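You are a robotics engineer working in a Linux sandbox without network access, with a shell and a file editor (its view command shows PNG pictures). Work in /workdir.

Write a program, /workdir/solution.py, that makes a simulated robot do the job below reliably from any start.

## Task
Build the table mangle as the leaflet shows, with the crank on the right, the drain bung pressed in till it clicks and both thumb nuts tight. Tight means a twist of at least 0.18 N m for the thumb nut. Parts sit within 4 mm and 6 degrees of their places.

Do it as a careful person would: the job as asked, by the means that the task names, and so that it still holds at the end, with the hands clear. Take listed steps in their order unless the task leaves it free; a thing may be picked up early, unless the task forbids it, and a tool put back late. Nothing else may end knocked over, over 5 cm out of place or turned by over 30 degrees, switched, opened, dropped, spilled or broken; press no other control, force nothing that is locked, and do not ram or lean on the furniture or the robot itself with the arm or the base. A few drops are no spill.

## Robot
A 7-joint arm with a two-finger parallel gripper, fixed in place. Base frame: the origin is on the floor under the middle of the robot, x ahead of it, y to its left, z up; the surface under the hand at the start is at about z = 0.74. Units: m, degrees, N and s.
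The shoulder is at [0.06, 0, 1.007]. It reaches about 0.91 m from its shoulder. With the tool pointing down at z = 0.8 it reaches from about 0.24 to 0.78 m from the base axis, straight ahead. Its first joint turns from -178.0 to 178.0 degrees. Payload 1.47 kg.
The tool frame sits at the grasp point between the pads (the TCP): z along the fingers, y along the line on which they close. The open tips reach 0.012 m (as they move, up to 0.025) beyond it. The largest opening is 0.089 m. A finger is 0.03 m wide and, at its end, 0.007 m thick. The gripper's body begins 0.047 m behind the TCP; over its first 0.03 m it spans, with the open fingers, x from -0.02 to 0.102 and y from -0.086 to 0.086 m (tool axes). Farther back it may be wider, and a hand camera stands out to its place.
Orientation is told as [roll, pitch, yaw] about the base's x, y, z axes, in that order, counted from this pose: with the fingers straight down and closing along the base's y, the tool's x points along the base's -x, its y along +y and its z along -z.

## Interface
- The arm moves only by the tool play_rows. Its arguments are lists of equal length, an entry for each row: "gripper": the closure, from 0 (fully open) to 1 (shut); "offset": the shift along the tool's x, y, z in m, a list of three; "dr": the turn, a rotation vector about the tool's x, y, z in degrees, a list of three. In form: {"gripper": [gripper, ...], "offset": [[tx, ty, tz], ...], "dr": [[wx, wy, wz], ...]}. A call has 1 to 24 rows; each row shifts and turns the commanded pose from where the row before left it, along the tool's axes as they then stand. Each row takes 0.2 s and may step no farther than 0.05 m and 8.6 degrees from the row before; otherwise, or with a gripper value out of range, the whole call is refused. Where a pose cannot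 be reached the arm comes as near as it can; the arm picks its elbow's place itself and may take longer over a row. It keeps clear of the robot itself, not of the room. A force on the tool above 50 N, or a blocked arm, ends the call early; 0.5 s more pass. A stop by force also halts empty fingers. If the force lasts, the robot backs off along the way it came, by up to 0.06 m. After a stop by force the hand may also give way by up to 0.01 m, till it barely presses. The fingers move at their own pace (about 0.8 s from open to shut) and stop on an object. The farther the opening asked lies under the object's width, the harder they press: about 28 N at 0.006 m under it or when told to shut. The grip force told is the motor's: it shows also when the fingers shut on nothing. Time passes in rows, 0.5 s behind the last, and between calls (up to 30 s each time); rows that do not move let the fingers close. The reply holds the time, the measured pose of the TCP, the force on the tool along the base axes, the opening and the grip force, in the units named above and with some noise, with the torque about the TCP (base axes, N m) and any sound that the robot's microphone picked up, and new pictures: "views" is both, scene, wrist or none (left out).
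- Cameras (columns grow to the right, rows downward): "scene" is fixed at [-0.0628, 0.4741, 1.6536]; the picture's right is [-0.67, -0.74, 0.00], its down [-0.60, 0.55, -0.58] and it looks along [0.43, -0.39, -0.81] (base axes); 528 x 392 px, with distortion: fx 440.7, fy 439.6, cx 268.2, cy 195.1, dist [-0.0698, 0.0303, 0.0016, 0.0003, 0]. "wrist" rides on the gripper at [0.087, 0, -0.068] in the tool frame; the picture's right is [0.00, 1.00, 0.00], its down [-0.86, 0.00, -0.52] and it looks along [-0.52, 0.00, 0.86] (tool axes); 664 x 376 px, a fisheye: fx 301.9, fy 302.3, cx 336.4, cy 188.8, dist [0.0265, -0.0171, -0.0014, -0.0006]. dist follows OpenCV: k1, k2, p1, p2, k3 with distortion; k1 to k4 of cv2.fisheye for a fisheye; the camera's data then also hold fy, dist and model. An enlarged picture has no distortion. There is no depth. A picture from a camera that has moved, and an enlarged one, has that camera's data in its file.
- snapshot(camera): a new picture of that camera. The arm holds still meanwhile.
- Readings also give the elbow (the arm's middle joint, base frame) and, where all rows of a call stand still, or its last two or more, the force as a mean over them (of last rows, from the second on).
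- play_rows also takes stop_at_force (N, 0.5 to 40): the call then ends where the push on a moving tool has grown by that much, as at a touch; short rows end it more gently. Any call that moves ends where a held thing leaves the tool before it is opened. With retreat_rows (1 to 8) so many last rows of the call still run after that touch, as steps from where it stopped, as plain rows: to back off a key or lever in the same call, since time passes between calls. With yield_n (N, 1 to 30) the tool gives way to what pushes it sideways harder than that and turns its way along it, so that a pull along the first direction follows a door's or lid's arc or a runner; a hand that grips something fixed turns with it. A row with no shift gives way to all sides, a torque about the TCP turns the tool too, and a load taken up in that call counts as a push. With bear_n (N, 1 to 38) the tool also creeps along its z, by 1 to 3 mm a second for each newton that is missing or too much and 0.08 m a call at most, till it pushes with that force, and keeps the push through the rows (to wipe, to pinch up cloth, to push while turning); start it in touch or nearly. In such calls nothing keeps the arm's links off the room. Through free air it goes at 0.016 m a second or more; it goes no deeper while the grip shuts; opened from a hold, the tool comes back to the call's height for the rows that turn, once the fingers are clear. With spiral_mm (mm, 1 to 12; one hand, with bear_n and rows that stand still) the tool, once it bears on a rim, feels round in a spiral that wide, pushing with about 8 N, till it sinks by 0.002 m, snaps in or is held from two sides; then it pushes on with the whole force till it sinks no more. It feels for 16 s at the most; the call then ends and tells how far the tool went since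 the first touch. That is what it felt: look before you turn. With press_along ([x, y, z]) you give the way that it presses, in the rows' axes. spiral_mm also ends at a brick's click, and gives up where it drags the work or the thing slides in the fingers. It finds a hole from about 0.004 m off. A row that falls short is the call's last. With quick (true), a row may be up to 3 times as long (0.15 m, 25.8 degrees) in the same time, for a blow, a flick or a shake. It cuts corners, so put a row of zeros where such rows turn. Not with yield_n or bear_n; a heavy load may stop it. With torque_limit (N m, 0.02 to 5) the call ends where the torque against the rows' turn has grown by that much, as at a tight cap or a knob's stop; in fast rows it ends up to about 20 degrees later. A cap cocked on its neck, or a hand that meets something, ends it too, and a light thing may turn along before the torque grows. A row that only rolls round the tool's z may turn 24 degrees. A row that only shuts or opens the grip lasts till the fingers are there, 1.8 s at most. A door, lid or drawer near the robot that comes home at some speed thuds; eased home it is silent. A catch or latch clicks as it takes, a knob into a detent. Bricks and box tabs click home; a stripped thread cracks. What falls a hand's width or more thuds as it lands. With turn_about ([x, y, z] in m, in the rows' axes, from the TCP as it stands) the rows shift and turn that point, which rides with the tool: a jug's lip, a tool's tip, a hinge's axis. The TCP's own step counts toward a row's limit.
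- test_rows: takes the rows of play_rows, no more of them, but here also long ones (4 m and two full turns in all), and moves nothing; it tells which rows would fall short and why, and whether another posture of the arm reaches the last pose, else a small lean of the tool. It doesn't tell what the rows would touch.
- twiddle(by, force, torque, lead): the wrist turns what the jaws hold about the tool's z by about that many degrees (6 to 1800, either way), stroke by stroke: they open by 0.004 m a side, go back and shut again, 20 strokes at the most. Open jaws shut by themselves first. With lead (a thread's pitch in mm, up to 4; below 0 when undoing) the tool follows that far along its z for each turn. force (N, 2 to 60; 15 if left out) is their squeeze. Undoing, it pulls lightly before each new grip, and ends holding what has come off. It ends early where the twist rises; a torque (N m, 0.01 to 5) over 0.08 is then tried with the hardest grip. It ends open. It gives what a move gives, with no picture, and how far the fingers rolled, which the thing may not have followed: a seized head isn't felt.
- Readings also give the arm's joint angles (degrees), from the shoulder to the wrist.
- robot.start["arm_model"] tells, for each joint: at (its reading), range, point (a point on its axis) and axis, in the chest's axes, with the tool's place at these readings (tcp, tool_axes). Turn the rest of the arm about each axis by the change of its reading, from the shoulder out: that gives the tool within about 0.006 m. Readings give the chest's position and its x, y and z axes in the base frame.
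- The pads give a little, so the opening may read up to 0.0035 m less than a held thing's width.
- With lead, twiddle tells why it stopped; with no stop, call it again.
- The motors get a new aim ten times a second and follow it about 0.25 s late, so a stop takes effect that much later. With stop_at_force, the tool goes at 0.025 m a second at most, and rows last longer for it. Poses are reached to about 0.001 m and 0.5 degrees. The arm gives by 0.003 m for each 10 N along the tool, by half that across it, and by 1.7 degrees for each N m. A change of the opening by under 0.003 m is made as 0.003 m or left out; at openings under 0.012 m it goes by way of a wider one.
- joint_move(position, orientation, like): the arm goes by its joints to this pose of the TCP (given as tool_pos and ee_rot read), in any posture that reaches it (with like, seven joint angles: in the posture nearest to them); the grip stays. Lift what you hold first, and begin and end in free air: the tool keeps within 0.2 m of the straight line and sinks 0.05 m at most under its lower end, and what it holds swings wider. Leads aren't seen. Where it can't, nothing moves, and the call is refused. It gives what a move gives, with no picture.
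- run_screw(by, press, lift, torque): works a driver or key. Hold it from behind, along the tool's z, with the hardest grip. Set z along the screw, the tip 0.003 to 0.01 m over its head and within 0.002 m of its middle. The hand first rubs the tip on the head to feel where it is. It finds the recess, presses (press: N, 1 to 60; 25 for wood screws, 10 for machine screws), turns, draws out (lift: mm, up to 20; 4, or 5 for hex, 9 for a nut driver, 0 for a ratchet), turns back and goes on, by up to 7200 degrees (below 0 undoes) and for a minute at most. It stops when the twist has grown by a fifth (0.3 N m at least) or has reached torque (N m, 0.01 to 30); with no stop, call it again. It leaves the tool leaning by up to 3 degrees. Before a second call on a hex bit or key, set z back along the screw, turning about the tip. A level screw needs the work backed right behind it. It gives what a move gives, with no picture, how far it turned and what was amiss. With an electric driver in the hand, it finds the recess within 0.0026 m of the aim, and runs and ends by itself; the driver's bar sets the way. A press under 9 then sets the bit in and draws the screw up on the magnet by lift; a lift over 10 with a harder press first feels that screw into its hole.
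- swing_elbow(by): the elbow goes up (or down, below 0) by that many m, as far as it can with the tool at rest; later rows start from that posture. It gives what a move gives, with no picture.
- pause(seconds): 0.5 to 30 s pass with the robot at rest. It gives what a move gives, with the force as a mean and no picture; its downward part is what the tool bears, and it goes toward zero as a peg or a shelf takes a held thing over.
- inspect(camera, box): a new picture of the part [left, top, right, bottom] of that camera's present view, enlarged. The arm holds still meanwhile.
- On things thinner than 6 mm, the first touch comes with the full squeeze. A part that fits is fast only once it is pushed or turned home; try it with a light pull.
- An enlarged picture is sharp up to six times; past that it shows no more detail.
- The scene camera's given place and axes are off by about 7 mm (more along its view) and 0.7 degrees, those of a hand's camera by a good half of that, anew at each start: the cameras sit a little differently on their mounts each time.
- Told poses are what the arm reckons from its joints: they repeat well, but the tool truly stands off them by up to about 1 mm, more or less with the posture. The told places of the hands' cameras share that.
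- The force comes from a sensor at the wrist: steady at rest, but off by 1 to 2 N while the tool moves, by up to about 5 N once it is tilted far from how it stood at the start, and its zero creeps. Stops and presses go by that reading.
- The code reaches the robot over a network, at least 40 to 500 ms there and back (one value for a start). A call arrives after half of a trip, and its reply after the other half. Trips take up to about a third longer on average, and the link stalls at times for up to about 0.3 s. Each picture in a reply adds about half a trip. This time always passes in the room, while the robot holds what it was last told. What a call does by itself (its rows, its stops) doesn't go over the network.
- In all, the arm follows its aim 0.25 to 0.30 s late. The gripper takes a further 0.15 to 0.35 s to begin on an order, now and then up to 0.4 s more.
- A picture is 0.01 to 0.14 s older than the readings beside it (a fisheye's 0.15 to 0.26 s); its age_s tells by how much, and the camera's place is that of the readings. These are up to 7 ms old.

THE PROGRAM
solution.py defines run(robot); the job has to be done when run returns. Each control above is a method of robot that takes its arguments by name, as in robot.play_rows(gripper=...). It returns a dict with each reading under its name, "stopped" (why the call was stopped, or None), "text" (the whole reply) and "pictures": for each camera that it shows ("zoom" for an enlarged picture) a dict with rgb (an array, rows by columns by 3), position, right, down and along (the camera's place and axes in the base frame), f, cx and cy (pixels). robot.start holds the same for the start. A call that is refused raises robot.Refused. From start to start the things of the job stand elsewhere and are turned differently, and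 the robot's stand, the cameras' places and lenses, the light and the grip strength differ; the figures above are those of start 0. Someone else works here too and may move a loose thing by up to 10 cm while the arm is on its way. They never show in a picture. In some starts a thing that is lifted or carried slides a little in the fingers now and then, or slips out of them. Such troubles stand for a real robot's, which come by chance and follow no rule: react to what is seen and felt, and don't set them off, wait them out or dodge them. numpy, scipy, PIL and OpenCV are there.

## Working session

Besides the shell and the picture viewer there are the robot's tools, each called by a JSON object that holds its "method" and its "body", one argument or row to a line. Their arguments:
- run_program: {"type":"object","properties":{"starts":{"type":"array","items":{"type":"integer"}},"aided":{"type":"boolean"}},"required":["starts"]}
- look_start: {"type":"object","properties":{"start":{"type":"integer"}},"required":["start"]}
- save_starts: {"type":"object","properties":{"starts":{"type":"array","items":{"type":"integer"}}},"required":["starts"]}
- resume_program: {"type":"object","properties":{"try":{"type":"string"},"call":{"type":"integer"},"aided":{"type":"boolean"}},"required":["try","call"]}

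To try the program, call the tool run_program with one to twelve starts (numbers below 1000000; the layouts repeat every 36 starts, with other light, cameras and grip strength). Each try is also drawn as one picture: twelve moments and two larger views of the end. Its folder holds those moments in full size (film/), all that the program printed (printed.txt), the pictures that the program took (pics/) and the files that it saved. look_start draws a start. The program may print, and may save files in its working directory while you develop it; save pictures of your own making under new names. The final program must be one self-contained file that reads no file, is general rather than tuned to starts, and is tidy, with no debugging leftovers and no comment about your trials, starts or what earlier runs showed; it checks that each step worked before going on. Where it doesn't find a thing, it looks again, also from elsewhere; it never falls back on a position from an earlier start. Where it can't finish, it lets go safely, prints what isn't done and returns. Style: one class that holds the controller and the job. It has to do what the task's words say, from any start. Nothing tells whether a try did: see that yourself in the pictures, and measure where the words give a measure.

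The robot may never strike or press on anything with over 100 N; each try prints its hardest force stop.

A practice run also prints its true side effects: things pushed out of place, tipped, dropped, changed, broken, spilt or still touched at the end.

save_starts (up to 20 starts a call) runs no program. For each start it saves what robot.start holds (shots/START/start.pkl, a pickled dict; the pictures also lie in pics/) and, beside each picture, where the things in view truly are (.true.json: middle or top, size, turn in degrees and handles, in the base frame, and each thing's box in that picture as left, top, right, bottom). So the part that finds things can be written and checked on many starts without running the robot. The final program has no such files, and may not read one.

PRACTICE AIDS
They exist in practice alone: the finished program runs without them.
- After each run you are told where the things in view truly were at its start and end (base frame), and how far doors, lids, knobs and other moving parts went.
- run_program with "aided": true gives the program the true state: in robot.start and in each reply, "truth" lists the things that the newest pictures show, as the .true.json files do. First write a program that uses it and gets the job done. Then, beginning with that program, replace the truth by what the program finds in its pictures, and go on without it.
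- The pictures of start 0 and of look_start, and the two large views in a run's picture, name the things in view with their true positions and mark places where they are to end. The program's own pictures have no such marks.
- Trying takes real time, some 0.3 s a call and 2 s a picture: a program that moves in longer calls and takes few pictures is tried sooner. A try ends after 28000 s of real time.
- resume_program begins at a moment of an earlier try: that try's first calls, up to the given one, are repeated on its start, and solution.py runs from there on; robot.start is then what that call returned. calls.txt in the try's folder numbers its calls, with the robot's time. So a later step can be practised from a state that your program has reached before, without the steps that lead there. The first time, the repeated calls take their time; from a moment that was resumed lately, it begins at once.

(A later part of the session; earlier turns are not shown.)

```bash
cd /workdir && ls && wc -l src/* && cat dev/build.sh && cat dev/opts.py && cat src/f_job.py
```

```text
__pycache__
dev
pics
runs
shots
solution.py
src
src_ctx10a
src_ctx11a
src_ctx3
src_ctx5a
src_ctx7a
src_ctx8a
src_ctx9a
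start0
tab.py
   173 src/a_geometry.py
   213 src/b_models.py
   264 src/c_vision.py
   176 src/d_arm.py
   963 src/e_class.py
   252 src/f_job.py
     5 src/z_run.py
  2046 total
#!/bin/bash
# usage: build.sh harness.py  (no argument: the final program)
cd /workdir; cat src/[a-y]_*.py > dev/core.py
if [ -n "$1" ]; then cat dev/core.py dev/$1 > solution.py; else cat dev/core.py src/z_run.py > solution.py; fi
python3 -m py_compile solution.py && python3 -m pyflakes solution.py 2>/dev/null | head; wc -l solution.py
ONLY=(13,); DROPS={'guard':1}; DOOM=(40,420)
    # ------------------------------------------------------------ the leaflet's steps

    def fit_plainly(self, name, seat, grips, entry, most_lift=0.0, guided=None, rise=40):
        """Installs a part that goes straight down onto its seat; from the height guided on, it cannot stray."""
        def put(plan):
            self.insert(plan, entry, guided or plan.lift + 1.5)
            self.release(plan, rise)
        return self.install(name, seat, grips, put, most_lift)

    def fit_pan(self):
        """The pan comes in from behind, over the guard's sockets and between the posts."""
        def slide_in(plan):
            self.insert(plan, 28, 2.5, margin=4)
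            self.release(plan, 40)

        grips = [grip_of((x * ahead, 0, 6 + abs(lean) / 4), heading, lean, 86, 1.4, abs(x + 26) / 5)
                 for (heading, ahead), x, lean in product(((0, 1), (180, -1)), (-26, -32), (0, -10, 10))]
        self.install("pan", shift(z=13.3), grips, slide_in)

    def fit_bung(self):
        """The bung topples easily, so a steeply leaning hand takes it as it lies and sets it in."""
        pan = next(part for part in self.parts if part.kind.name == "pan")
        seat = inv(self.frame) @ pan.pose @ shift(*DRAIN, -0.5)
        bung = self.fit_plainly("bung", seat, [grip_of((7, 0, 13.5), 0, 33, 17, 2.5)], 4,
                                most_lift=3, guided=3.7, rise=25)
        self.press_bung(bung)
        if not self.check_seat(bung.kind, seat) or "snap" not in self.heard:
            raise RuntimeError("the bung has not clicked home")

    def press_bung(self, bung):
        """Presses the bung straight home with the flat of the shut finger tips."""
        pushes = []
        for x, y in product((-11, -8, 8, 11), (0, -2.5, 2.5)):
            push = grip_of((x, y, 26), 0, 0, 0, 0, abs(x) / 5 + abs(y) / 5)
            way = self.best_way(bung, [bung.pose @ spin("z", turn) for turn in range(0, 360, 5)], push)
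            if way.cost < np.inf:
                pushes.append((way.cost + push.cost, way.pose @ push.pose))
        if not pushes:
            raise RuntimeError("the hand has no room to press the bung")
        goal = min(pushes, key=lambda push: push[0])[1]
        self.set_opening(0)
        self.travel(shift(z=12) @ goal)
        self.settle(shift(z=7) @ goal, 0.6)
        if self.sink(9, pace=2) < 7:
            for force in (15, 25, 32, 38):
                if "snap" not in self.heard:
                    self.bear(force, 10)
        self.play(shift(z=45) @ self.aim, pace=8)

    def fit_bearing(self, side):
        """The hand has no room far down the posts, so the bearing slides the last of the way."""
        grips = [grip_of((0, y, 16), 90, lean, 25, play, abs(y) / 8 + 4 - play)
                 for y, lean, play in product((0, -6, 6), (0, -10, 10, -20, 20), (4, 2.5))]
        self.fit_plainly("bearing", shift(side * POST_X, 0, 50), grips, POST_TOP - 50,
                         most_lift=64, guided=95, rise=100)

    def fit_roller(self, name, height, rolls):
        """Sets a roller into the slots; the hand may take it from any of these angles round its axis."""
        def lower(plan):
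            self.insert(plan, POST_TOP + 15 - height, 2.5)
            self.release(plan, 60)

        grips = []
        for roll, (heading, ahead), x, z, lean in product(rolls, ((0, 1), (180, -1)), (-26, 0), (-18, -10),
                                                          range(-20, 21, 10)):
            grips.append(grip_of((x * ahead, 0, z), heading, lean, 44, 5, abs(x + 26) / 10 + (z + 18) / 2))
            grips[-1].pose = spin("x", -roll) @ grips[-1].pose
        seats = [shift(z=height) @ spin("x", roll) for roll in rolls]
        return self.install(name, seats[0], grips, lower, aims=seats)

    def fit_crank_roller(self):
        for part in [part for part in self.parts if part.kind.small and not part.placed]:
            if clearance([(part.kind.model, part.pose)], [(self.crank_room, self.frame)], 1) < 1:
                self.move_aside(part)
        roller = self.fit_roller("crank roller", 69, range(-20, 340, 20))
        for _ in range(4):
            angle = self.crank_angle(roller)
            if abs(angle) < 4:
                return
            self.lower_crank(angle)

    def crank_angle(self, roller):
        """Looks how far the handle stands from hanging straight down; toward the back is positive."""
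        view = self.look(apply(self.frame, [150, 0, 50]), -85, 20, 260, 90)
        blockers, guesses = self.things(roller), []
        for angle in range(-180, 180, 15):
            pose = self.frame @ shift(z=69) @ spin("x", angle - 90)
            guesses.append(search(self.crank, pose, [view], (2, 0, 0, 9, 0, 0), blockers, self.frame @ shift(z=69),
                                  rounds=3))
        roller.pose = max(guesses, key=lambda guess: guess[1])[0]
        handle = (inv(self.frame) @ roller.pose)[:3, 1]
        return np.degrees(np.arctan2(handle[1], -handle[2]))

    def lower_crank(self, angle):
        """Eases the handle down with the shut fingers till it hangs as in the leaflet; from the top, outward first."""
        side = np.sign(angle)
        aside, last = (21, 0) if abs(angle) < 115 else (-21, 110)
        hand = spin("y", 12) @ hand_at(90) @ shift(z=-tip_reach(0))
        way = [self.frame @ shift(162, side * (aside + CRANK_RADIUS * np.sin(turn)), 62 - CRANK_RADIUS * np.cos(turn))
               @ hand for turn in np.radians(np.linspace(abs(angle) + 20, last, 7))]
        self.set_opening(0)
        self.travel(shift(z=20) @ way[0])
        self.play(*way, pace=5, stop_at_force=8)
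        self.move(shift(*0.7 * aside * side * self.frame[:3, 1]) @ self.aim, pace=8)
        self.rise(70)

    def fit_plain_roller(self):
        self.fit_roller("plain roller", 113, (0, -25, 25))

    def fit_block(self, side):
        grips = [grip_of((0, y, 14), 90, lean, 25, play, abs(y) / 4 + 4 - play)
                 for y, lean, play in product((0, -6, 6), (0, -10, 10, -20, 20), (4, 2.5))]
        self.fit_plainly("block", shift(side * POST_X, 0, 124), grips, POST_TOP - 124, most_lift=4, guided=20, rise=60)

    def fit_spring(self, side):
        grips = [grip_of((x, 0, 16.5), 0, lean, 15.6, 3, abs(x) / 4) for x, lean in product((0, -5, 5), (0, -8, 8))]
        self.fit_plainly("spring", shift(side * POST_X, 0, 148), grips, POST_TOP - 148, most_lift=7.7)

    def fit_bar(self):
        grips = [grip_of((x, 0, z + abs(lean) / 4), 0, lean, 56, 4, abs(x) / 5 + (z + 5) / 2)
                 for x, z, lean in product((0, 15, -15, 30, -30), (-5, 2), range(-40, 41, 10))]
        self.fit_plainly("bar", shift(z=POST_TOP), grips, STUD_TOP - POST_TOP)

    def fit_nut(self, side):
        """Sets a nut on its stud, unless an earlier try has left one there, and turns it tight."""
        kind, seat = self.kinds["nut"], shift(side * POST_X, side * STUD_Y, POST_TOP + 12)
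        grips = [grip_of((0, 0, 4), 0, 0, 29.5, play, 4 - play) for play in (4, 2.5)]
        nut = earlier = self.seated(kind, seat)
        if earlier:
            self.reach_round(nut, self.frame @ shift(z=3) @ seat, grips[0])
        else:
            self.insert(self.fetch(kind, seat, [shift(z=7) @ seat], grips, 0), STUD_TOP - 190, 2)
            nut, self.held = self.held, None
        nut.pose, nut.placed = self.frame @ seat, True
        try:
            self.tighten(nut, grips[0].width)
        finally:
            self.let_go(grips[0].width + 12, 40)
        found = self.sight_seat(kind, seat)
        if not earlier and (found.merit < 0.18 or found.off > 2.5):
            raise RuntimeError("the nut is not seen to be down on the bar")

    def reach_round(self, nut, pose, grip):
        """Lowers the open fingers round a nut that is on its stud."""
        goal = min((twin @ grip.pose for twin in twins(nut.kind, pose)), key=lambda tool: effort(tool) + self.whim())
        self.opening = grip.width + 4 * grip.play
        self.travel(shift(z=30) @ goal)
        self.settle(shift(z=22) @ goal)
        self.sink(22)

    def tighten(self, nut, width):
        """Turns the nut between the fingers till it is tight."""
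        self.set_opening(width - 8)
        if abs(self.gap - width) > 4:
            self.lose(nut)
            raise RuntimeError("the nut is not on its stud")
        for _ in range(5):
            self.read(self.robot.twiddle(by=1800, force=15, torque=NUT_TWIST, lead=1.0))
            self.aim, self.opening = self.tool, self.gap
            if "torque asked for" in str(self.reply["stopped"]):
                return
            if "no room" in str(self.reply["stopped"]):
                break
        raise RuntimeError("the nut is not tight yet")

    def guard_tool(self, plan, x, y, z, lean, drawn=0.0):
        """The tool pose with the guard's foot at x, y, z from the slot, leaning back; drawn moves the hand up it."""
        guard = shift(x, SLOT_Y + y, z) @ spin("x", -lean) @ shift(z=drawn) @ inv(GUARD_BEHIND) @ plan.seat
        return self.frame @ guard @ inv(plan.part.in_hand)

    def enter_slot(self, plan):
        """Feels the guard's foot into its sockets and gives where. The torque tells which end stands on a wall."""
        x = 0.0
        for y in (0, 0, 0, 1, -1, 0, 1, -1, 0, 0):
            self.move(self.guard_tool(plan, x, 2, 53, 15), pace=10, still=3)
            self.line_up()
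            self.settle(self.guard_tool(plan, x, y, 44, 14), 0.35)
            unloaded = self.torque
            for down in (0.55, 0.87, 1):
                goal = self.guard_tool(plan, x, y - 0.7 * down, 44 - 11 * down, 14 - 2.5 * down)
                stopped = self.play(goal, pace=2, still=1, stop_at_force=7)
                self.check_load()
                if stopped or self.tool[2, 3] > goal[2, 3] + 1.3:
                    x += 1.2 * np.sign((self.torque - unloaded) @ self.frame[:3, 1]) * (down > 0.6 or y == 0)
                    break
            else:
                return x, y
        raise RuntimeError("the guard does not go in")

    def fit_guard(self):
        """The bar is in an upright hand's way, so the guard enters leaning back and slides home."""
        def slip_in(plan):
            self.bring(self.guard_tool(plan, 0, 22, 56, 15))
            x, y = self.enter_slot(plan)
            self.held = None
            self.set_opening(12)
            plan.part.pose, plan.part.placed = self.frame @ seat, True
            drawn = 50 - apply(inv(plan.part.in_hand), [0, 0, tip_reach(self.gap)])[2]
            self.play(self.guard_tool(plan, x, y - 1, 33, 14, drawn), self.guard_tool(plan, x, y - 18, 35.5, 22, drawn),
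                      pace=3, still=3, stop_at_force=5)
            self.move(self.guard_tool(plan, x, y + 5, 80, 22, drawn), pace=10)

        seat = shift(0, SLOT_Y, 13)
        grips = [grip_of((x, 0, 35), 0, lean, 5, 3.5, abs(x) / 10)
                 for x, lean in product((0, 25, -25), range(-20, 21, 10))]
        self.install("guard", seat, grips, slip_in, aims=[GUARD_BEHIND])

    def steps(self):
        return [("the drip pan", self.fit_pan, ()),
                ("the drain bung", self.fit_bung, ()),
                ("the left bearing", self.fit_bearing, (-1,)),
                ("the right bearing", self.fit_bearing, (1,)),
                ("the crank roller", self.fit_crank_roller, ()),
                ("the plain roller", self.fit_plain_roller, ()),
                ("the left pressure block", self.fit_block, (-1,)),
                ("the right pressure block", self.fit_block, (1,)),
                ("the left spring", self.fit_spring, (-1,)),
                ("the right spring", self.fit_spring, (1,)),
                ("the top bar", self.fit_bar, ()),
                ("the left thumb nut", self.fit_nut, (-1,)),
                ("the right thumb nut", self.fit_nut, (1,)),
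                ("the splash guard", self.fit_guard, ())]

    def persist(self, step, arguments):
        """Does a step, and after trouble puts things in order and does it again."""
        for self.attempt in range(TRIES):
            try:
                if self.attempt:
                    self.clear_hand()
                return step(*arguments)
            except (RuntimeError, self.robot.Refused) as trouble:
                print(f"Trouble: {trouble}.")
        raise RuntimeError("a step went wrong too often")

    def withdraw(self):
        """Leaves the hand empty and high over the table."""
        try:
            self.clear_hand()
        except (RuntimeError, self.robot.Refused) as trouble:
            print(f"Trouble while withdrawing: {trouble}.")

    def build(self):
        steps = self.steps()
        try:
            self.survey()
            while steps:
                self.persist(*steps[0][1:])
                del steps[0]
            print("The mangle is built.")
        except (RuntimeError, self.robot.Refused) as trouble:
            print(f"Stopped: {trouble}. Not done: {', '.join(name for name, _, _ in steps)}.")
        self.withdraw()
```

```bash
cd /workdir && sed -n 1,480p src/e_class.py
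```

```text
# ---------------------------------------------------------------- the controller and the job

SECOND_TRIES = ((0, 0), (0, 0), (0, 1.2), (0, -1.2), (1.5, 0), (-1.5, 0), (1.7, 2), (-1.7, -2), (-1.7, 2), (1.7, -2))
GUARD_BEHIND = shift(0, SLOT_Y + 27, 48) @ spin("x", -12)
NUT_TWIST = 0.27
CARRY_HEIGHT = 55.0
TRIES = 12


class MangleBuilder:
    """The controller and the job. A step that goes wrong raises RuntimeError and is tried again."""

    def __init__(self, robot):
        self.robot = robot
        self.heard = ""
        self.read(robot.start)
        self.aim = self.tool
        self.opening = FULL_OPENING
        self.wide = view_of(robot.start["pictures"]["wrist"])
        self.camera = inv(self.tool) @ self.wide.pose
        self.forearm = model_of(forearm_solids(), 8)
        self.frame_model = model_of(frame_solids(), 2)
        self.neighbours = model_of(neighbour_solids(), 6)
        self.crank = model_of(crank_solids(), 1.5)
        self.crank_room = model_of(crank_room_solids(), 6)
        self.kinds = kit()
        self.frame = None
        self.parts = []
        self.stands = []
        self.rails = []
        self.misses = []
        self.snags = []
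        self.held = None
        self.attempt = 0
        self.chance = np.random.default_rng(0)

    def whim(self):
        """A random extra cost that grows as a step goes wrong, so that it is not tried the same way again."""
        return self.chance.uniform(0, min(self.attempt, 5))

    # ------------------------------------------------------------ moving

    def read(self, reply):
        self.reply = reply
        self.tool = shift(*np.array(reply["tool_pos"]) * 1000)
        self.tool[:3, :3] = Rotation.from_euler("xyz", reply["ee_rot"], degrees=True).as_matrix()
        self.tool = self.tool @ spin("y", 180)
        self.heard += str(reply.get("heard", ""))
        self.gap = reply["finger_gap"] * 1000
        self.force = np.array(reply.get("mean force", reply["ft_force"]))
        self.torque = np.array(reply["torque"])

    def play(self, *poses, pace=45.0, still=0, **options):
        """Goes straight through the poses, pace mm a row; gives why it was stopped, if it was."""
        rows = []
        for pose in poses:
            change = inv(self.aim) @ pose
            turn = turn_of(change)
            count = int(np.ceil(max(norm(change[:3, 3]) / pace, norm(turn) / 8, 0.1)))
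            rows += [(twist(-turn * k / count)[:3, :3] @ change[:3, 3] / count / 1000, turn / count)
                     for k in range(count)]
            self.aim = pose
        rows += [(np.zeros(3), np.zeros(3))] * still
        for first in range(0, len(rows), 24):
            batch = rows[first:first + 24]
            self.read(self.robot.play_rows(gripper=[1 - self.opening / FULL_OPENING] * len(batch),
                                           offset=[row[0].tolist() for row in batch],
                                           dr=[row[1].tolist() for row in batch], **options))
            if self.reply["stopped"]:
                self.aim = self.tool
                return self.reply["stopped"]
        return None

    def move(self, *poses, pace=45.0, still=0):
        """A move through free air, which has to arrive."""
        stopped = self.play(*poses, pace=pace, still=still)
        self.check_load()
        miss = inv(self.aim) @ self.tool
        if stopped or norm(miss[:3, 3]) > 6 or norm(turn_of(miss)) > 3:
            self.aim = self.tool
            raise RuntimeError(stopped or "the arm fell short")

    def bodies(self, tool, gap=None):
        """The hand and what it holds, at a tool pose."""
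        gap = self.gap if gap is None else gap
        load = [(self.held.kind.model, tool @ self.held.in_hand)] if self.held else []
        return [(hand_model(), tool), (fingers_model(round(max(gap, 0))), tool), *load]

    def things(self, *but):
        """The frame and the parts whose places are known."""
        return [(self.frame_model, self.frame)] + [
            (part.kind.model, part.pose) for part in self.parts
            if part is not self.held and not any(part is other for other in but)]

    def obstacles(self, *but):
        return [*self.things(*but), (self.neighbours, self.frame), *self.rails]

    def lifted(self, tool, floor, margin):
        """The tool pose raised till the hand and its load are over the floor height and clear of things."""
        low = lowest_point(self.bodies(tool)) - BOARD_HEIGHT
        obstacles, height = self.obstacles(), max(low, floor)
        while height < 225:
            raised = within_reach(shift(z=height - low) @ tool)
            forearms = [(self.forearm, pose) for pose in forearm_poses(raised)]
            if clearance(self.bodies(raised), obstacles, margin) >= margin and clearance(forearms, self.things(), 1) > 0:
                break
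            height += 20
        return shift(z=height - low) @ tool

    def lift_elbow(self, most_swivel):
        """The elbow drifts sideways as the hand turns; the forearm then comes low and the wrist runs out of turn."""
        if abs(swivel(posture(self.tool)[0], 1000 * np.array(self.reply["elbow"]) - SHOULDER)) > most_swivel:
            self.read(self.robot.swing_elbow(by=0.2))
            self.check_load()

    def travel(self, goal, still=0, margin=20.0):
        """Crosses to the goal no higher than it has to, leaving and arriving straight up and down."""
        self.lift_elbow(25 if goal[2, 2] > -0.85 else 40)
        self.aim = start = self.tool
        turn = norm(turn_of(inv(start) @ goal))
        floor, spacing = (CARRY_HEIGHT, 30) if self.held else (100, 40)
        if norm(goal[:2, 3] - start[:2, 3]) < 40 and turn < 30:
            floor, margin = 0, min(clearance(self.bodies(end), self.obstacles(), margin) for end in (start, goal)) - 2
        level = blend(start, goal, 2 + int(max(norm(goal[:3, 3] - start[:3, 3]) / spacing, turn / 7.5)))
        lifts = np.array([self.lifted(pose, floor, margin)[2, 3] - pose[2, 3] for pose in level])
        heights = np.array([pose[2, 3] for pose in level])
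        needed = np.maximum(heights, maximum_filter1d((heights + lifts) * (lifts > 0), 3))
        arch = np.minimum(np.maximum.accumulate(needed), np.maximum.accumulate(needed[::-1])[::-1])
        way = [within_reach(shift(z=rise) @ pose) for rise, pose in zip(arch - heights, level)]
        self.move(*way, goal, pace=49, still=still)

    def bring(self, goal, margin=20.0):
        """Carries the held part to the goal. Rather than over the work, it goes low round its back."""
        model = self.held.kind.model
        here, there = (apply(inv(self.frame) @ tool @ self.held.in_hand, model.middle) for tool in (self.tool, goal))
        side, back = np.sign(here[0]), 100 + 0.4 * self.gap
        if abs(here[0]) > 125 and side * there[0] < 50:
            stops = [side * (140 + model.radius)] * int(here[1] < 90) + [1.4 * there[0]]
            for x in stops:
                stop = shift(*self.frame[:3, :3] @ ((x, back, 0) - there)) @ goal
                self.travel(within_reach(self.lifted(stop, CARRY_HEIGHT, 20)))
        self.travel(goal, 3, margin)

    def settle(self, goal, tolerance=0.6):
        """Brings the measured pose onto the goal. Each try comes in anew, which frees the joints' friction."""
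        self.move(goal, pace=20, still=2)
        aside = shift(*2 * unit(np.cross(UP, goal[:3, 3])) + 2 * UP)
        for _ in range(4):
            miss = inv(self.tool) @ goal
            if norm(goal[:2, 3] - self.tool[:2, 3]) < tolerance and norm(miss[:3, 3]) < 1 and norm(turn_of(miss)) < 0.3:
                return
            aim = self.aim @ shift(*0.7 * miss[:3, 3]) @ twist(0.7 * turn_of(miss))
            self.move(aside @ aim, aside @ aim, aim, still=2)

    def sink(self, depth, force=5.0, pace=4.0, up=UP):
        """Goes straight down till it has gone the depth or meets the force; gives the depth left."""
        start = self.tool[:3, 3]
        stopped = self.play(shift(*-depth * up) @ self.aim, pace=pace, stop_at_force=force)
        self.check_load()
        return depth - (start - self.tool[:3, 3]) @ up if stopped else 0.0

    def bear(self, force, rows=6):
        """Presses straight down with a steady force."""
        self.play(still=rows, bear_n=force, press_along=(-UP @ self.tool[:3, :3]).tolist())
        self.aim = self.tool

    def rise(self, height, up=UP):
        self.move(within_reach(shift(*height * up) @ self.aim), pace=15)

    def set_opening(self, opening):
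        self.opening = float(np.clip(opening, 0, FULL_OPENING))
        self.play(self.aim)
        self.play(still=2)

    def check_load(self):
        """Notes a part that has left the fingers."""
        if self.held and self.gap < self.held.width - 4:
            part, self.held = self.held, None
            part.pose = self.tool @ part.in_hand
            self.lose(part)
            raise RuntimeError(f"the {part.kind.name} slipped out of the fingers")

    def get_ready(self, azimuth):
        """Brings the arm into its plain elbow-up posture, high over the table and well before the shelf."""
        self.play(within_reach(shift(z=max(0, READY_PLACE[2] - self.tool[2, 3])) @ self.tool))
        self.play(self.aim @ spin("z", -self.reply["joint angles"][6] / 2))
        way = [spin("z", angle) @ shift(*READY_PLACE) @ hand_at(0)
               for angle in np.linspace(bearing_of(self.tool[:3, 3]), azimuth, 4)]
        self.play(*blend(self.aim, way[0], 6), *way)
        joints = [azimuth, *READY_JOINTS[1:]]
        if abs(np.subtract(self.reply["joint angles"], joints)).max() > 15:
            self.read(self.robot.joint_move(position=(way[-1][:3, 3] / 1000).tolist(),
                                            orientation=[0, 0, wrap(azimuth + 180)], like=joints))
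        self.aim = self.tool

    # ------------------------------------------------------------ looking

    def picture(self, point, radius):
        """An enlarged picture from the hand's camera of what is within the radius of the point."""
        local = apply(inv(self.tool @ self.camera), point)
        half = np.clip(self.wide.focal[0] * np.arctan(radius / norm(local)), 120, self.wide.size[1] / 2 - 1)
        spot = np.clip(pixels(self.wide, local), half, self.wide.size - half)
        box = [int(edge) for edge in (*(spot - half), *(spot + half))]
        view = view_of(self.robot.inspect(camera="wrist", box=box)["pictures"]["zoom"])
        view.pose = self.tool @ self.camera
        view.fingers = [(fingers_model(round(max(self.gap, 0))), self.tool)]
        return view

    def look(self, point, turn=0.0, lean=-10.0, distance=330.0, radius=240.0, insist=False):
        """Looks at a point from above, the camera turned by about that much from the far side."""
        choices = []
        for less, more, farther in product((1,) if insist else (1, 0.75, 0.5), range(-60, 31, 10), (0, 40, 80)):
            hand = hand_at(bearing_of(point) + turn * less, lean + more)
            tool = shift(*point - apply(hand, CAMERA_PLACE + (distance + farther) * CAMERA_AXIS)) @ hand
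            toil = 60 * strain(tool) ** 4 + 100 * (strain(tool) > 0.95) + 10 * self.whim()
            choices.append((toil + abs(more) * (1 + 2 * insist) + 40 * (1 - less) + farther / 3, within_reach(tool)))
        for _, tool in sorted(choices, key=lambda choice: choice[0]):
            if clearance(self.bodies(tool), self.obstacles(), 25) >= 25:
                self.travel(tool, still=3)
                return self.picture(point, radius)
        raise RuntimeError("there is no room to look from")

    def spot_frame(self, view):
        """The frame's rough pose, its back away from the robot, from one wide picture."""
        spots = np.array(list(product(range(200, 900, 15), range(-600, 601, 15), [BOARD_HEIGHT + 13])))
        red = paint_at(view, "red", project(view, spots)[None], 3)[0]
        guesses = []
        for _ in range(3):
            spot = spots[red.argmax()]
            red[norm(spots - spot, axis=1) < 80] = 0
            for turn in (-30, 0, 30):
                pose = shift(*spot[:2], BOARD_HEIGHT) @ spin("z", bearing_of(spot) - 90 + turn)
                guesses.append(search(self.frame_model, pose, [view], (50, 50, 0, 0, 0, 20), paint="red", rounds=6))
        return max(guesses, key=lambda guess: guess[1])[0]

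    def find_frame(self, scene):
        """Finds the frame and, from several sides of it, the hand camera's mounting error.

        Gives the views, or nothing if they do not bear out what the scene picture suggested.
        """
        self.frame = self.spot_frame(view_of(scene))
        self.get_ready(bearing_of(self.frame[:3, 3]))
        views = []
        for x, turn, lean in ((0, 0, -20), (-30, 85, 0), (-120, 0, 0), (120, 0, 0), (30, -85, 0)):
            views.append(self.look(apply(self.frame, [x, 0, 70]), turn, lean, 340))
            spread = (45, 45, 0, 0, 0, 5) if len(views) == 1 else (10, 10, 0, 0, 0, 2)
            self.frame, _ = search(self.frame_model, self.frame, views, spread, paint="red", rounds=6)
        found = fit(self.frame_model, self.frame, views, (10, 10, 0.5, 0, 0, 3),
                    reaches=(16, 12, 9, 7, 5, 4, 3, 3), mount_doubt=(4, 4, 8, 0.7, 0.7, 0.7))
        if found.support < 0.4:
            return None
        self.frame, self.camera = found.pose, inv(self.tool) @ views[-1].pose
        return views

    def survey(self):
        """Finds the frame and the parts; if the frame does not show, the arm makes way for a new picture."""
        scene = self.robot.start["pictures"]["scene"]
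        for azimuth in (-70, 70, 0):
            views = self.find_frame(scene)
            if views:
                self.find_parts(views)
                self.stands = [(part.kind.model, part.pose) for part in self.parts
                               if not part.kind.small and part.kind.name != "pan"]
                self.rails = [(model_of(rail_solids(), 2), shift(*(part.pose - self.frame)[:2, 3]) @ self.frame)
                              for part in self.loose(self.kinds["guard"])]
                return
            self.get_ready(azimuth)
            scene = self.robot.snapshot(camera="scene")["pictures"]["scene"]
        raise RuntimeError("the frame was not found")

    # ------------------------------------------------------------ keeping track of the parts

    def forget(self, part):
        self.parts = [other for other in self.parts if other is not part]

    def lose(self, part):
        """Forgets a part that may have fallen, but for where to start looking."""
        self.forget(part)
        part.kind.lost_at = apply(part.pose, part.kind.model.middle)
        self.unsettle(part.kind, shift(z=BOARD_HEIGHT + 15 - part.kind.lost_at[2]) @ part.pose, 30)

    def missing(self, kind):
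        return kind.count - sum(part.kind is kind for part in self.parts)

    def match(self, kind, spot, turn, views, fallen):
        """The best way to lay a kind of part over what the views show round a spot.

        A part that has fallen may lie any way up, and tilted too.
        """
        blockers = self.things()
        shown = [unhidden(view, spot + block((-9, 9), (-9, 9), [0]), blockers).mean() for view in views]
        ranks = [norm(project(view, spot) / view.size - 0.5) - 4 * share for view, share in zip(views, shown)]
        views = [views[index] for index in np.argsort(ranks)[:3]]
        axes = spin("z", bearing_of(self.frame[:3, 0]) + turn)

        def likeliest(poses, spread, count):
            guesses = [search(kind.model, pose, views, spread, blockers, axes, kind.paint, 3 if kind.small else 7)
                       for pose in poses]
            guesses.sort(key=lambda guess: self.overlap(kind, guess[0]) / 50 * fallen - guess[1])
            return [pose for pose, _ in guesses[:count]]

        poses = []
        for rest in kind.rests if fallen or kind.name == "bung" else kind.rests[:1]:
            period = kind.period if abs(rest[2, 2]) > 0.9 or not kind.small else 360
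            rise = 0 if fallen else apply(rest - kind.rests[0], kind.core)[2]
            poses += [shift(*spot + rise * UP) @ axes @ spin("z", more) @ shift(*-apply(rest, kind.core)) @ rest
                      for more in range(0, period or 1, 30 if kind.small else 180)]
        rise, roll, pitch = kind.slack
        if kind.small:
            spread = (7, 7, 7 * fallen, 0, 0, 18)
        else:
            spread = (35, 20, 20, 25, 12, 8) if fallen else (35, 15, rise / 2, roll, pitch, 7)
        guesses = likeliest(poses, spread, 3 + 2 * fallen)
        slack = (3, 0, 0) if fallen and kind.small else kind.slack
        finds = [self.sight(kind, pose, views, blockers, 2 if kind.small else 4, slack) for pose in guesses]
        if fallen:
            if kind.small and max(found.merit for found in finds) > 0.15:
                middle = shift(*apply(guesses[0], kind.core))
                turns = Rotation.random(60 if kind.period == 0 else 150, random_state=0).as_rotvec(degrees=True)
                guesses = likeliest([middle @ twist(turn) @ shift(*-kind.core) for turn in turns],
                                    (4, 4, 4, 20, 20, 20), 5)
            for pose in guesses:
                tilted = self.sight(kind, pose, views, blockers, *((3, (6, 20, 20)) if kind.small else (8, (12, 20, 8))))
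                finds.append(self.sight(kind, tilted.pose, views, blockers, 2, (3, 6, 6 if kind.small else 2)))
                finds[-1].merit -= 0.06 * kind.small
            for found in finds:
                found.merit -= np.clip(0.06 * (self.hovering(kind, found.pose) - 1.5), 0, 0.2) * kind.small
                found.merit -= max(0, self.overlap(kind, found.pose) - 3) / 20
                found.merit *= np.clip(sum(shown) / 1.7, 0.5, 1) if kind.small else 1
        best = max(finds, key=lambda found: found.merit * min(1, found.count / 120))
        best.merit *= min(1, best.count / 120)
        if fallen and kind.name == "spring":
            best.merit += 0.8 * (coiling(views, best.pose, blockers) - 0.45)
        best.pose = righted(kind, best.pose) if fallen else best.pose
        return best

    def overlap(self, kind, pose):
        """How deep a part at the pose would reach into the frame and what is fitted to it."""
        loose = [part for part in self.parts if not part.placed]
        return -min(0, clearance([(kind.model, pose)], self.things(*loose), 1))

    def hovering(self, kind, pose):
        """How far a part at the pose would be from resting on the board, the table or a thing."""
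        body = [(kind.model, pose)]
        x, y, _ = apply(inv(self.frame) @ pose, kind.model.middle)
        height = lowest_point(body) - self.frame[2, 3]
        if abs(x) > 385 or y > 172:
            height = min(height, height + 9, key=abs)
        return min(height, abs(clearance(body, self.things(), 10))) if height > 0 else -height

    def sight(self, kind, pose, views, blockers, doubt, slack=None):
        """Measures a part that lies within about the doubt (mm) and the slack of a pose."""
        rise, roll, pitch = slack or kind.slack
        axes = spin("z", bearing_of(pose[:3, 0]))
        turn = np.degrees(0.8 * doubt / kind.model.radius)
        pose, score = search(kind.model, pose, views, (doubt, doubt, rise / 2, roll / 2, pitch / 2, turn),
                             blockers, axes, kind.paint, rounds=4)
        found = fit(kind.model, pose, views, (doubt, doubt, 0.4 + rise, min(roll, 8), min(pitch, 8), turn),
                    blockers, axes)
        found.merit = score * found.support
        return found

    def ground(self, beyond):
        """A grid on the board, the frame's base and the pan, and with beyond also on the table round them."""
        x, y = np.meshgrid(np.arange(-399.0, 400 + 60 * beyond, 3), np.arange(-138.0, 187 + 60 * beyond, 3))
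        pan = any(part.placed and part.kind.name == "pan" for part in self.parts)
        z = np.select([pan & (abs(x) < 86) & (abs(y) < 41), (abs(x) < 125) & (abs(y - 4) < 64), (x < 400) & (y < 187)],
                      [17, 13, 0], -9)
        return apply(self.frame, np.dstack([x, y, z]))

    def likely_spots(self, kind, views, fallen):
        """Where the views show the kind's paint. A fallen part may also lie up on something."""
        rest = kind.rests[2 if fallen and kind.name == "guard" else 0]
        grid = self.ground(fallen) + (apply(rest, kind.core)[2] + kind.slack[0] / 2) * UP
        count, things, high = 10 if kind.small else 2, self.things(), []
        low = [(score - self.unlikeliness(kind, spot), spot, turn)
               for score, spot, turn in paint_spots(views, kind, rest, grid, things, count + 5 * fallen)
               if distance_to(self.neighbours, apply(inv(self.frame), [spot]), 3) >= 3]
        for height in range(0, 190, 20 if kind.small else 36)[1:] if fallen else ():
            high += [(score - self.unlikeliness(kind, spot), spot, turn)
                     for score, spot, turn in paint_spots(views, kind, rest, grid + height * UP, things, count)
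                     if 2 < min(distance_to(model, apply(inv(pose), [spot]), 200) for model, pose in things)
                     < kind.model.radius]
        return [spot[1:] for spots, most in ((low, count), (high, count // 2 + 1))
                for spot in sorted(spots, key=lambda spot: -spot[0])[:most]]

    def unlikeliness(self, kind, spot):
        """What speaks against a find: its distance from where the part was lost, and earlier false finds there."""
        distance = 0 if kind.lost_at is None else norm((spot - kind.lost_at)[:2])
        misled = sum(other is kind and norm(place - spot) < 20 for other, place in self.misses)
        return min(distance, 450) / 3000 + 0.08 * misled

    def take_stock(self, views, kinds, fallen=False):
        """Adds the missing parts of these kinds that the views show."""
        for kind in sorted(filter(self.missing, kinds), key=lambda kind: -kind.size.prod()):
            finds = []
            for spot, turn in self.likely_spots(kind, views, fallen):
                if sum(found.merit > 0.6 for found in finds) < self.missing(kind):
                    finds.append(self.match(kind, spot, turn, views, fallen))
                    finds[-1].merit -= self.unlikeliness(kind, apply(finds[-1].pose, kind.core))
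            for found in sorted(finds, key=lambda found: -found.merit):
                if found.merit > 0.4 and self.missing(kind) and self.is_free(kind, found.pose, fallen):
                    self.unsettle(kind, found.pose, 10 if fallen else -10)
                    self.parts.append(Record(kind=kind, pose=found.pose, placed=False, views=[],
                                             fallen=fallen or kind.small and bool(self.stands)))

    def is_free(self, kind, pose, fallen):
        """Whether a part could be at the pose. A fallen one may have shoved loose parts from where they were."""
        middle = apply(pose, kind.core)
        loose = [part for part in self.parts if fallen and not part.placed]
        bodies = [(self.neighbours, self.frame), *((part.kind.model, part.pose) for part in loose)]
        return (clearance([(kind.model, pose)], self.things(*loose), 1) > -2.5 - 2.5 * fallen
                and not self.seated(kind, inv(self.frame) @ pose)
                and all(distance_to(model, apply(inv(place), [middle]), 3) >= 3 for model, place in bodies))

    def unsettle(self, kind, pose, reach):
        """Notes that the small loose parts within reach of a part at the pose may have been knocked over."""
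        for part in self.parts:
            if part.kind.small and not part.placed and clearance([(kind.model, pose)], [(part.kind.model, part.pose)], 99) < reach:
                part.fallen = True

    def look_round(self, point, distance, radius):
        return [self.look(point, turn, lean, distance, radius) for turn, lean in ((85, 0), (0, -25), (-85, 0))]

    def find_parts(self, views=(), sweeps=6):
        """Looks where parts were lost and then over the board, from side after side, till none is missing."""
        kinds = list(self.kinds.values())
        for kind in filter(self.missing, kinds):
            if kind.lost_at is not None:
                spot = np.array([*kind.lost_at[:2], BOARD_HEIGHT + 60])
                views = [*self.look_round(spot, 330, 220), self.look(spot, 0, 20, 330, 220)]
                self.review(views[1])
                self.take_stock(views, [kind], fallen=True)
        sides = ((0, -10), (70, -10), (-70, -10), (0, -35), (100, 5), (-100, 5))
        for sweep, (turn, lean) in enumerate(sides[:sweeps]):
            if not any(map(self.missing, kinds)):
                return
            for x in (-270, 0, 270):
                views = [*views[-7:], self.look(apply(self.frame, [x, 20, 10]), turn, lean)]
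                self.review(views[-1])
            self.take_stock(views, kinds)
            if sweep:
                self.take_stock(views, kinds, fallen=True)

    def examine(self, part):
        """Looks closely at a fallen part from three sides to learn just how it lies."""
        kind = part.kind
        middle = apply(part.pose, kind.core)
        views = self.look_round(middle, 200 + kind.model.radius, 30 + kind.model.radius)
        self.forget(part)
        found = self.match(kind, middle, bearing_of((inv(self.frame) @ part.pose)[:3, 0]), views, True)
        if found.merit < 0.35:
            self.misses.append((kind, middle))
        else:
            self.parts.append(Record(kind=kind, pose=found.pose, placed=False, fallen=False, views=views))

    def review(self, view):
        """Checks the loose parts that the view shows against it, and forgets those that are gone."""
        for part in [part for part in self.parts if not part.placed]:
            middle = apply(part.pose, part.kind.model.middle)
            if unhidden(view, middle + block((-12, 12), (-12, 12), [0]), self.things(part)).all():
                part.views = [] if part.kind.small else [*part.views[-2:], view]
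                if self.sight(part.kind, part.pose, [view], self.things(part), 2).merit < 0.3:
                    self.misses.append((part.kind, middle))
                    self.forget(part)

    def tell_ends(self, part):
        """Looks at a part's side from near till its mark shows, and turns its pose end for end if that says so."""
        kind = part.kind
        middle = apply(part.pose, kind.model.middle)
        turn = (bearing_of(part.pose[:3, 2]) - bearing_of(middle)) % 180 - 90 if abs(part.pose[2, 2]) < 0.7 else 0
        blockers, guesses = self.things(part), []
        for more in (0, 70, -70):
            view = self.look(middle, wrap(turn + more), -10, 200 + kind.model.radius, kind.model.radius + 25, True)
            for pose in (part.pose, part.pose @ kind.flip):
                pose = self.sight(kind, pose, [view], blockers, 4).pose
                guesses.append((search(kind.mark, pose, [view], (1, 1, 0, 0, 0, 0), blockers)[1], pose))
            score, part.pose = max(guesses, key=lambda guess: guess[0])
            if score > 0.4:
```

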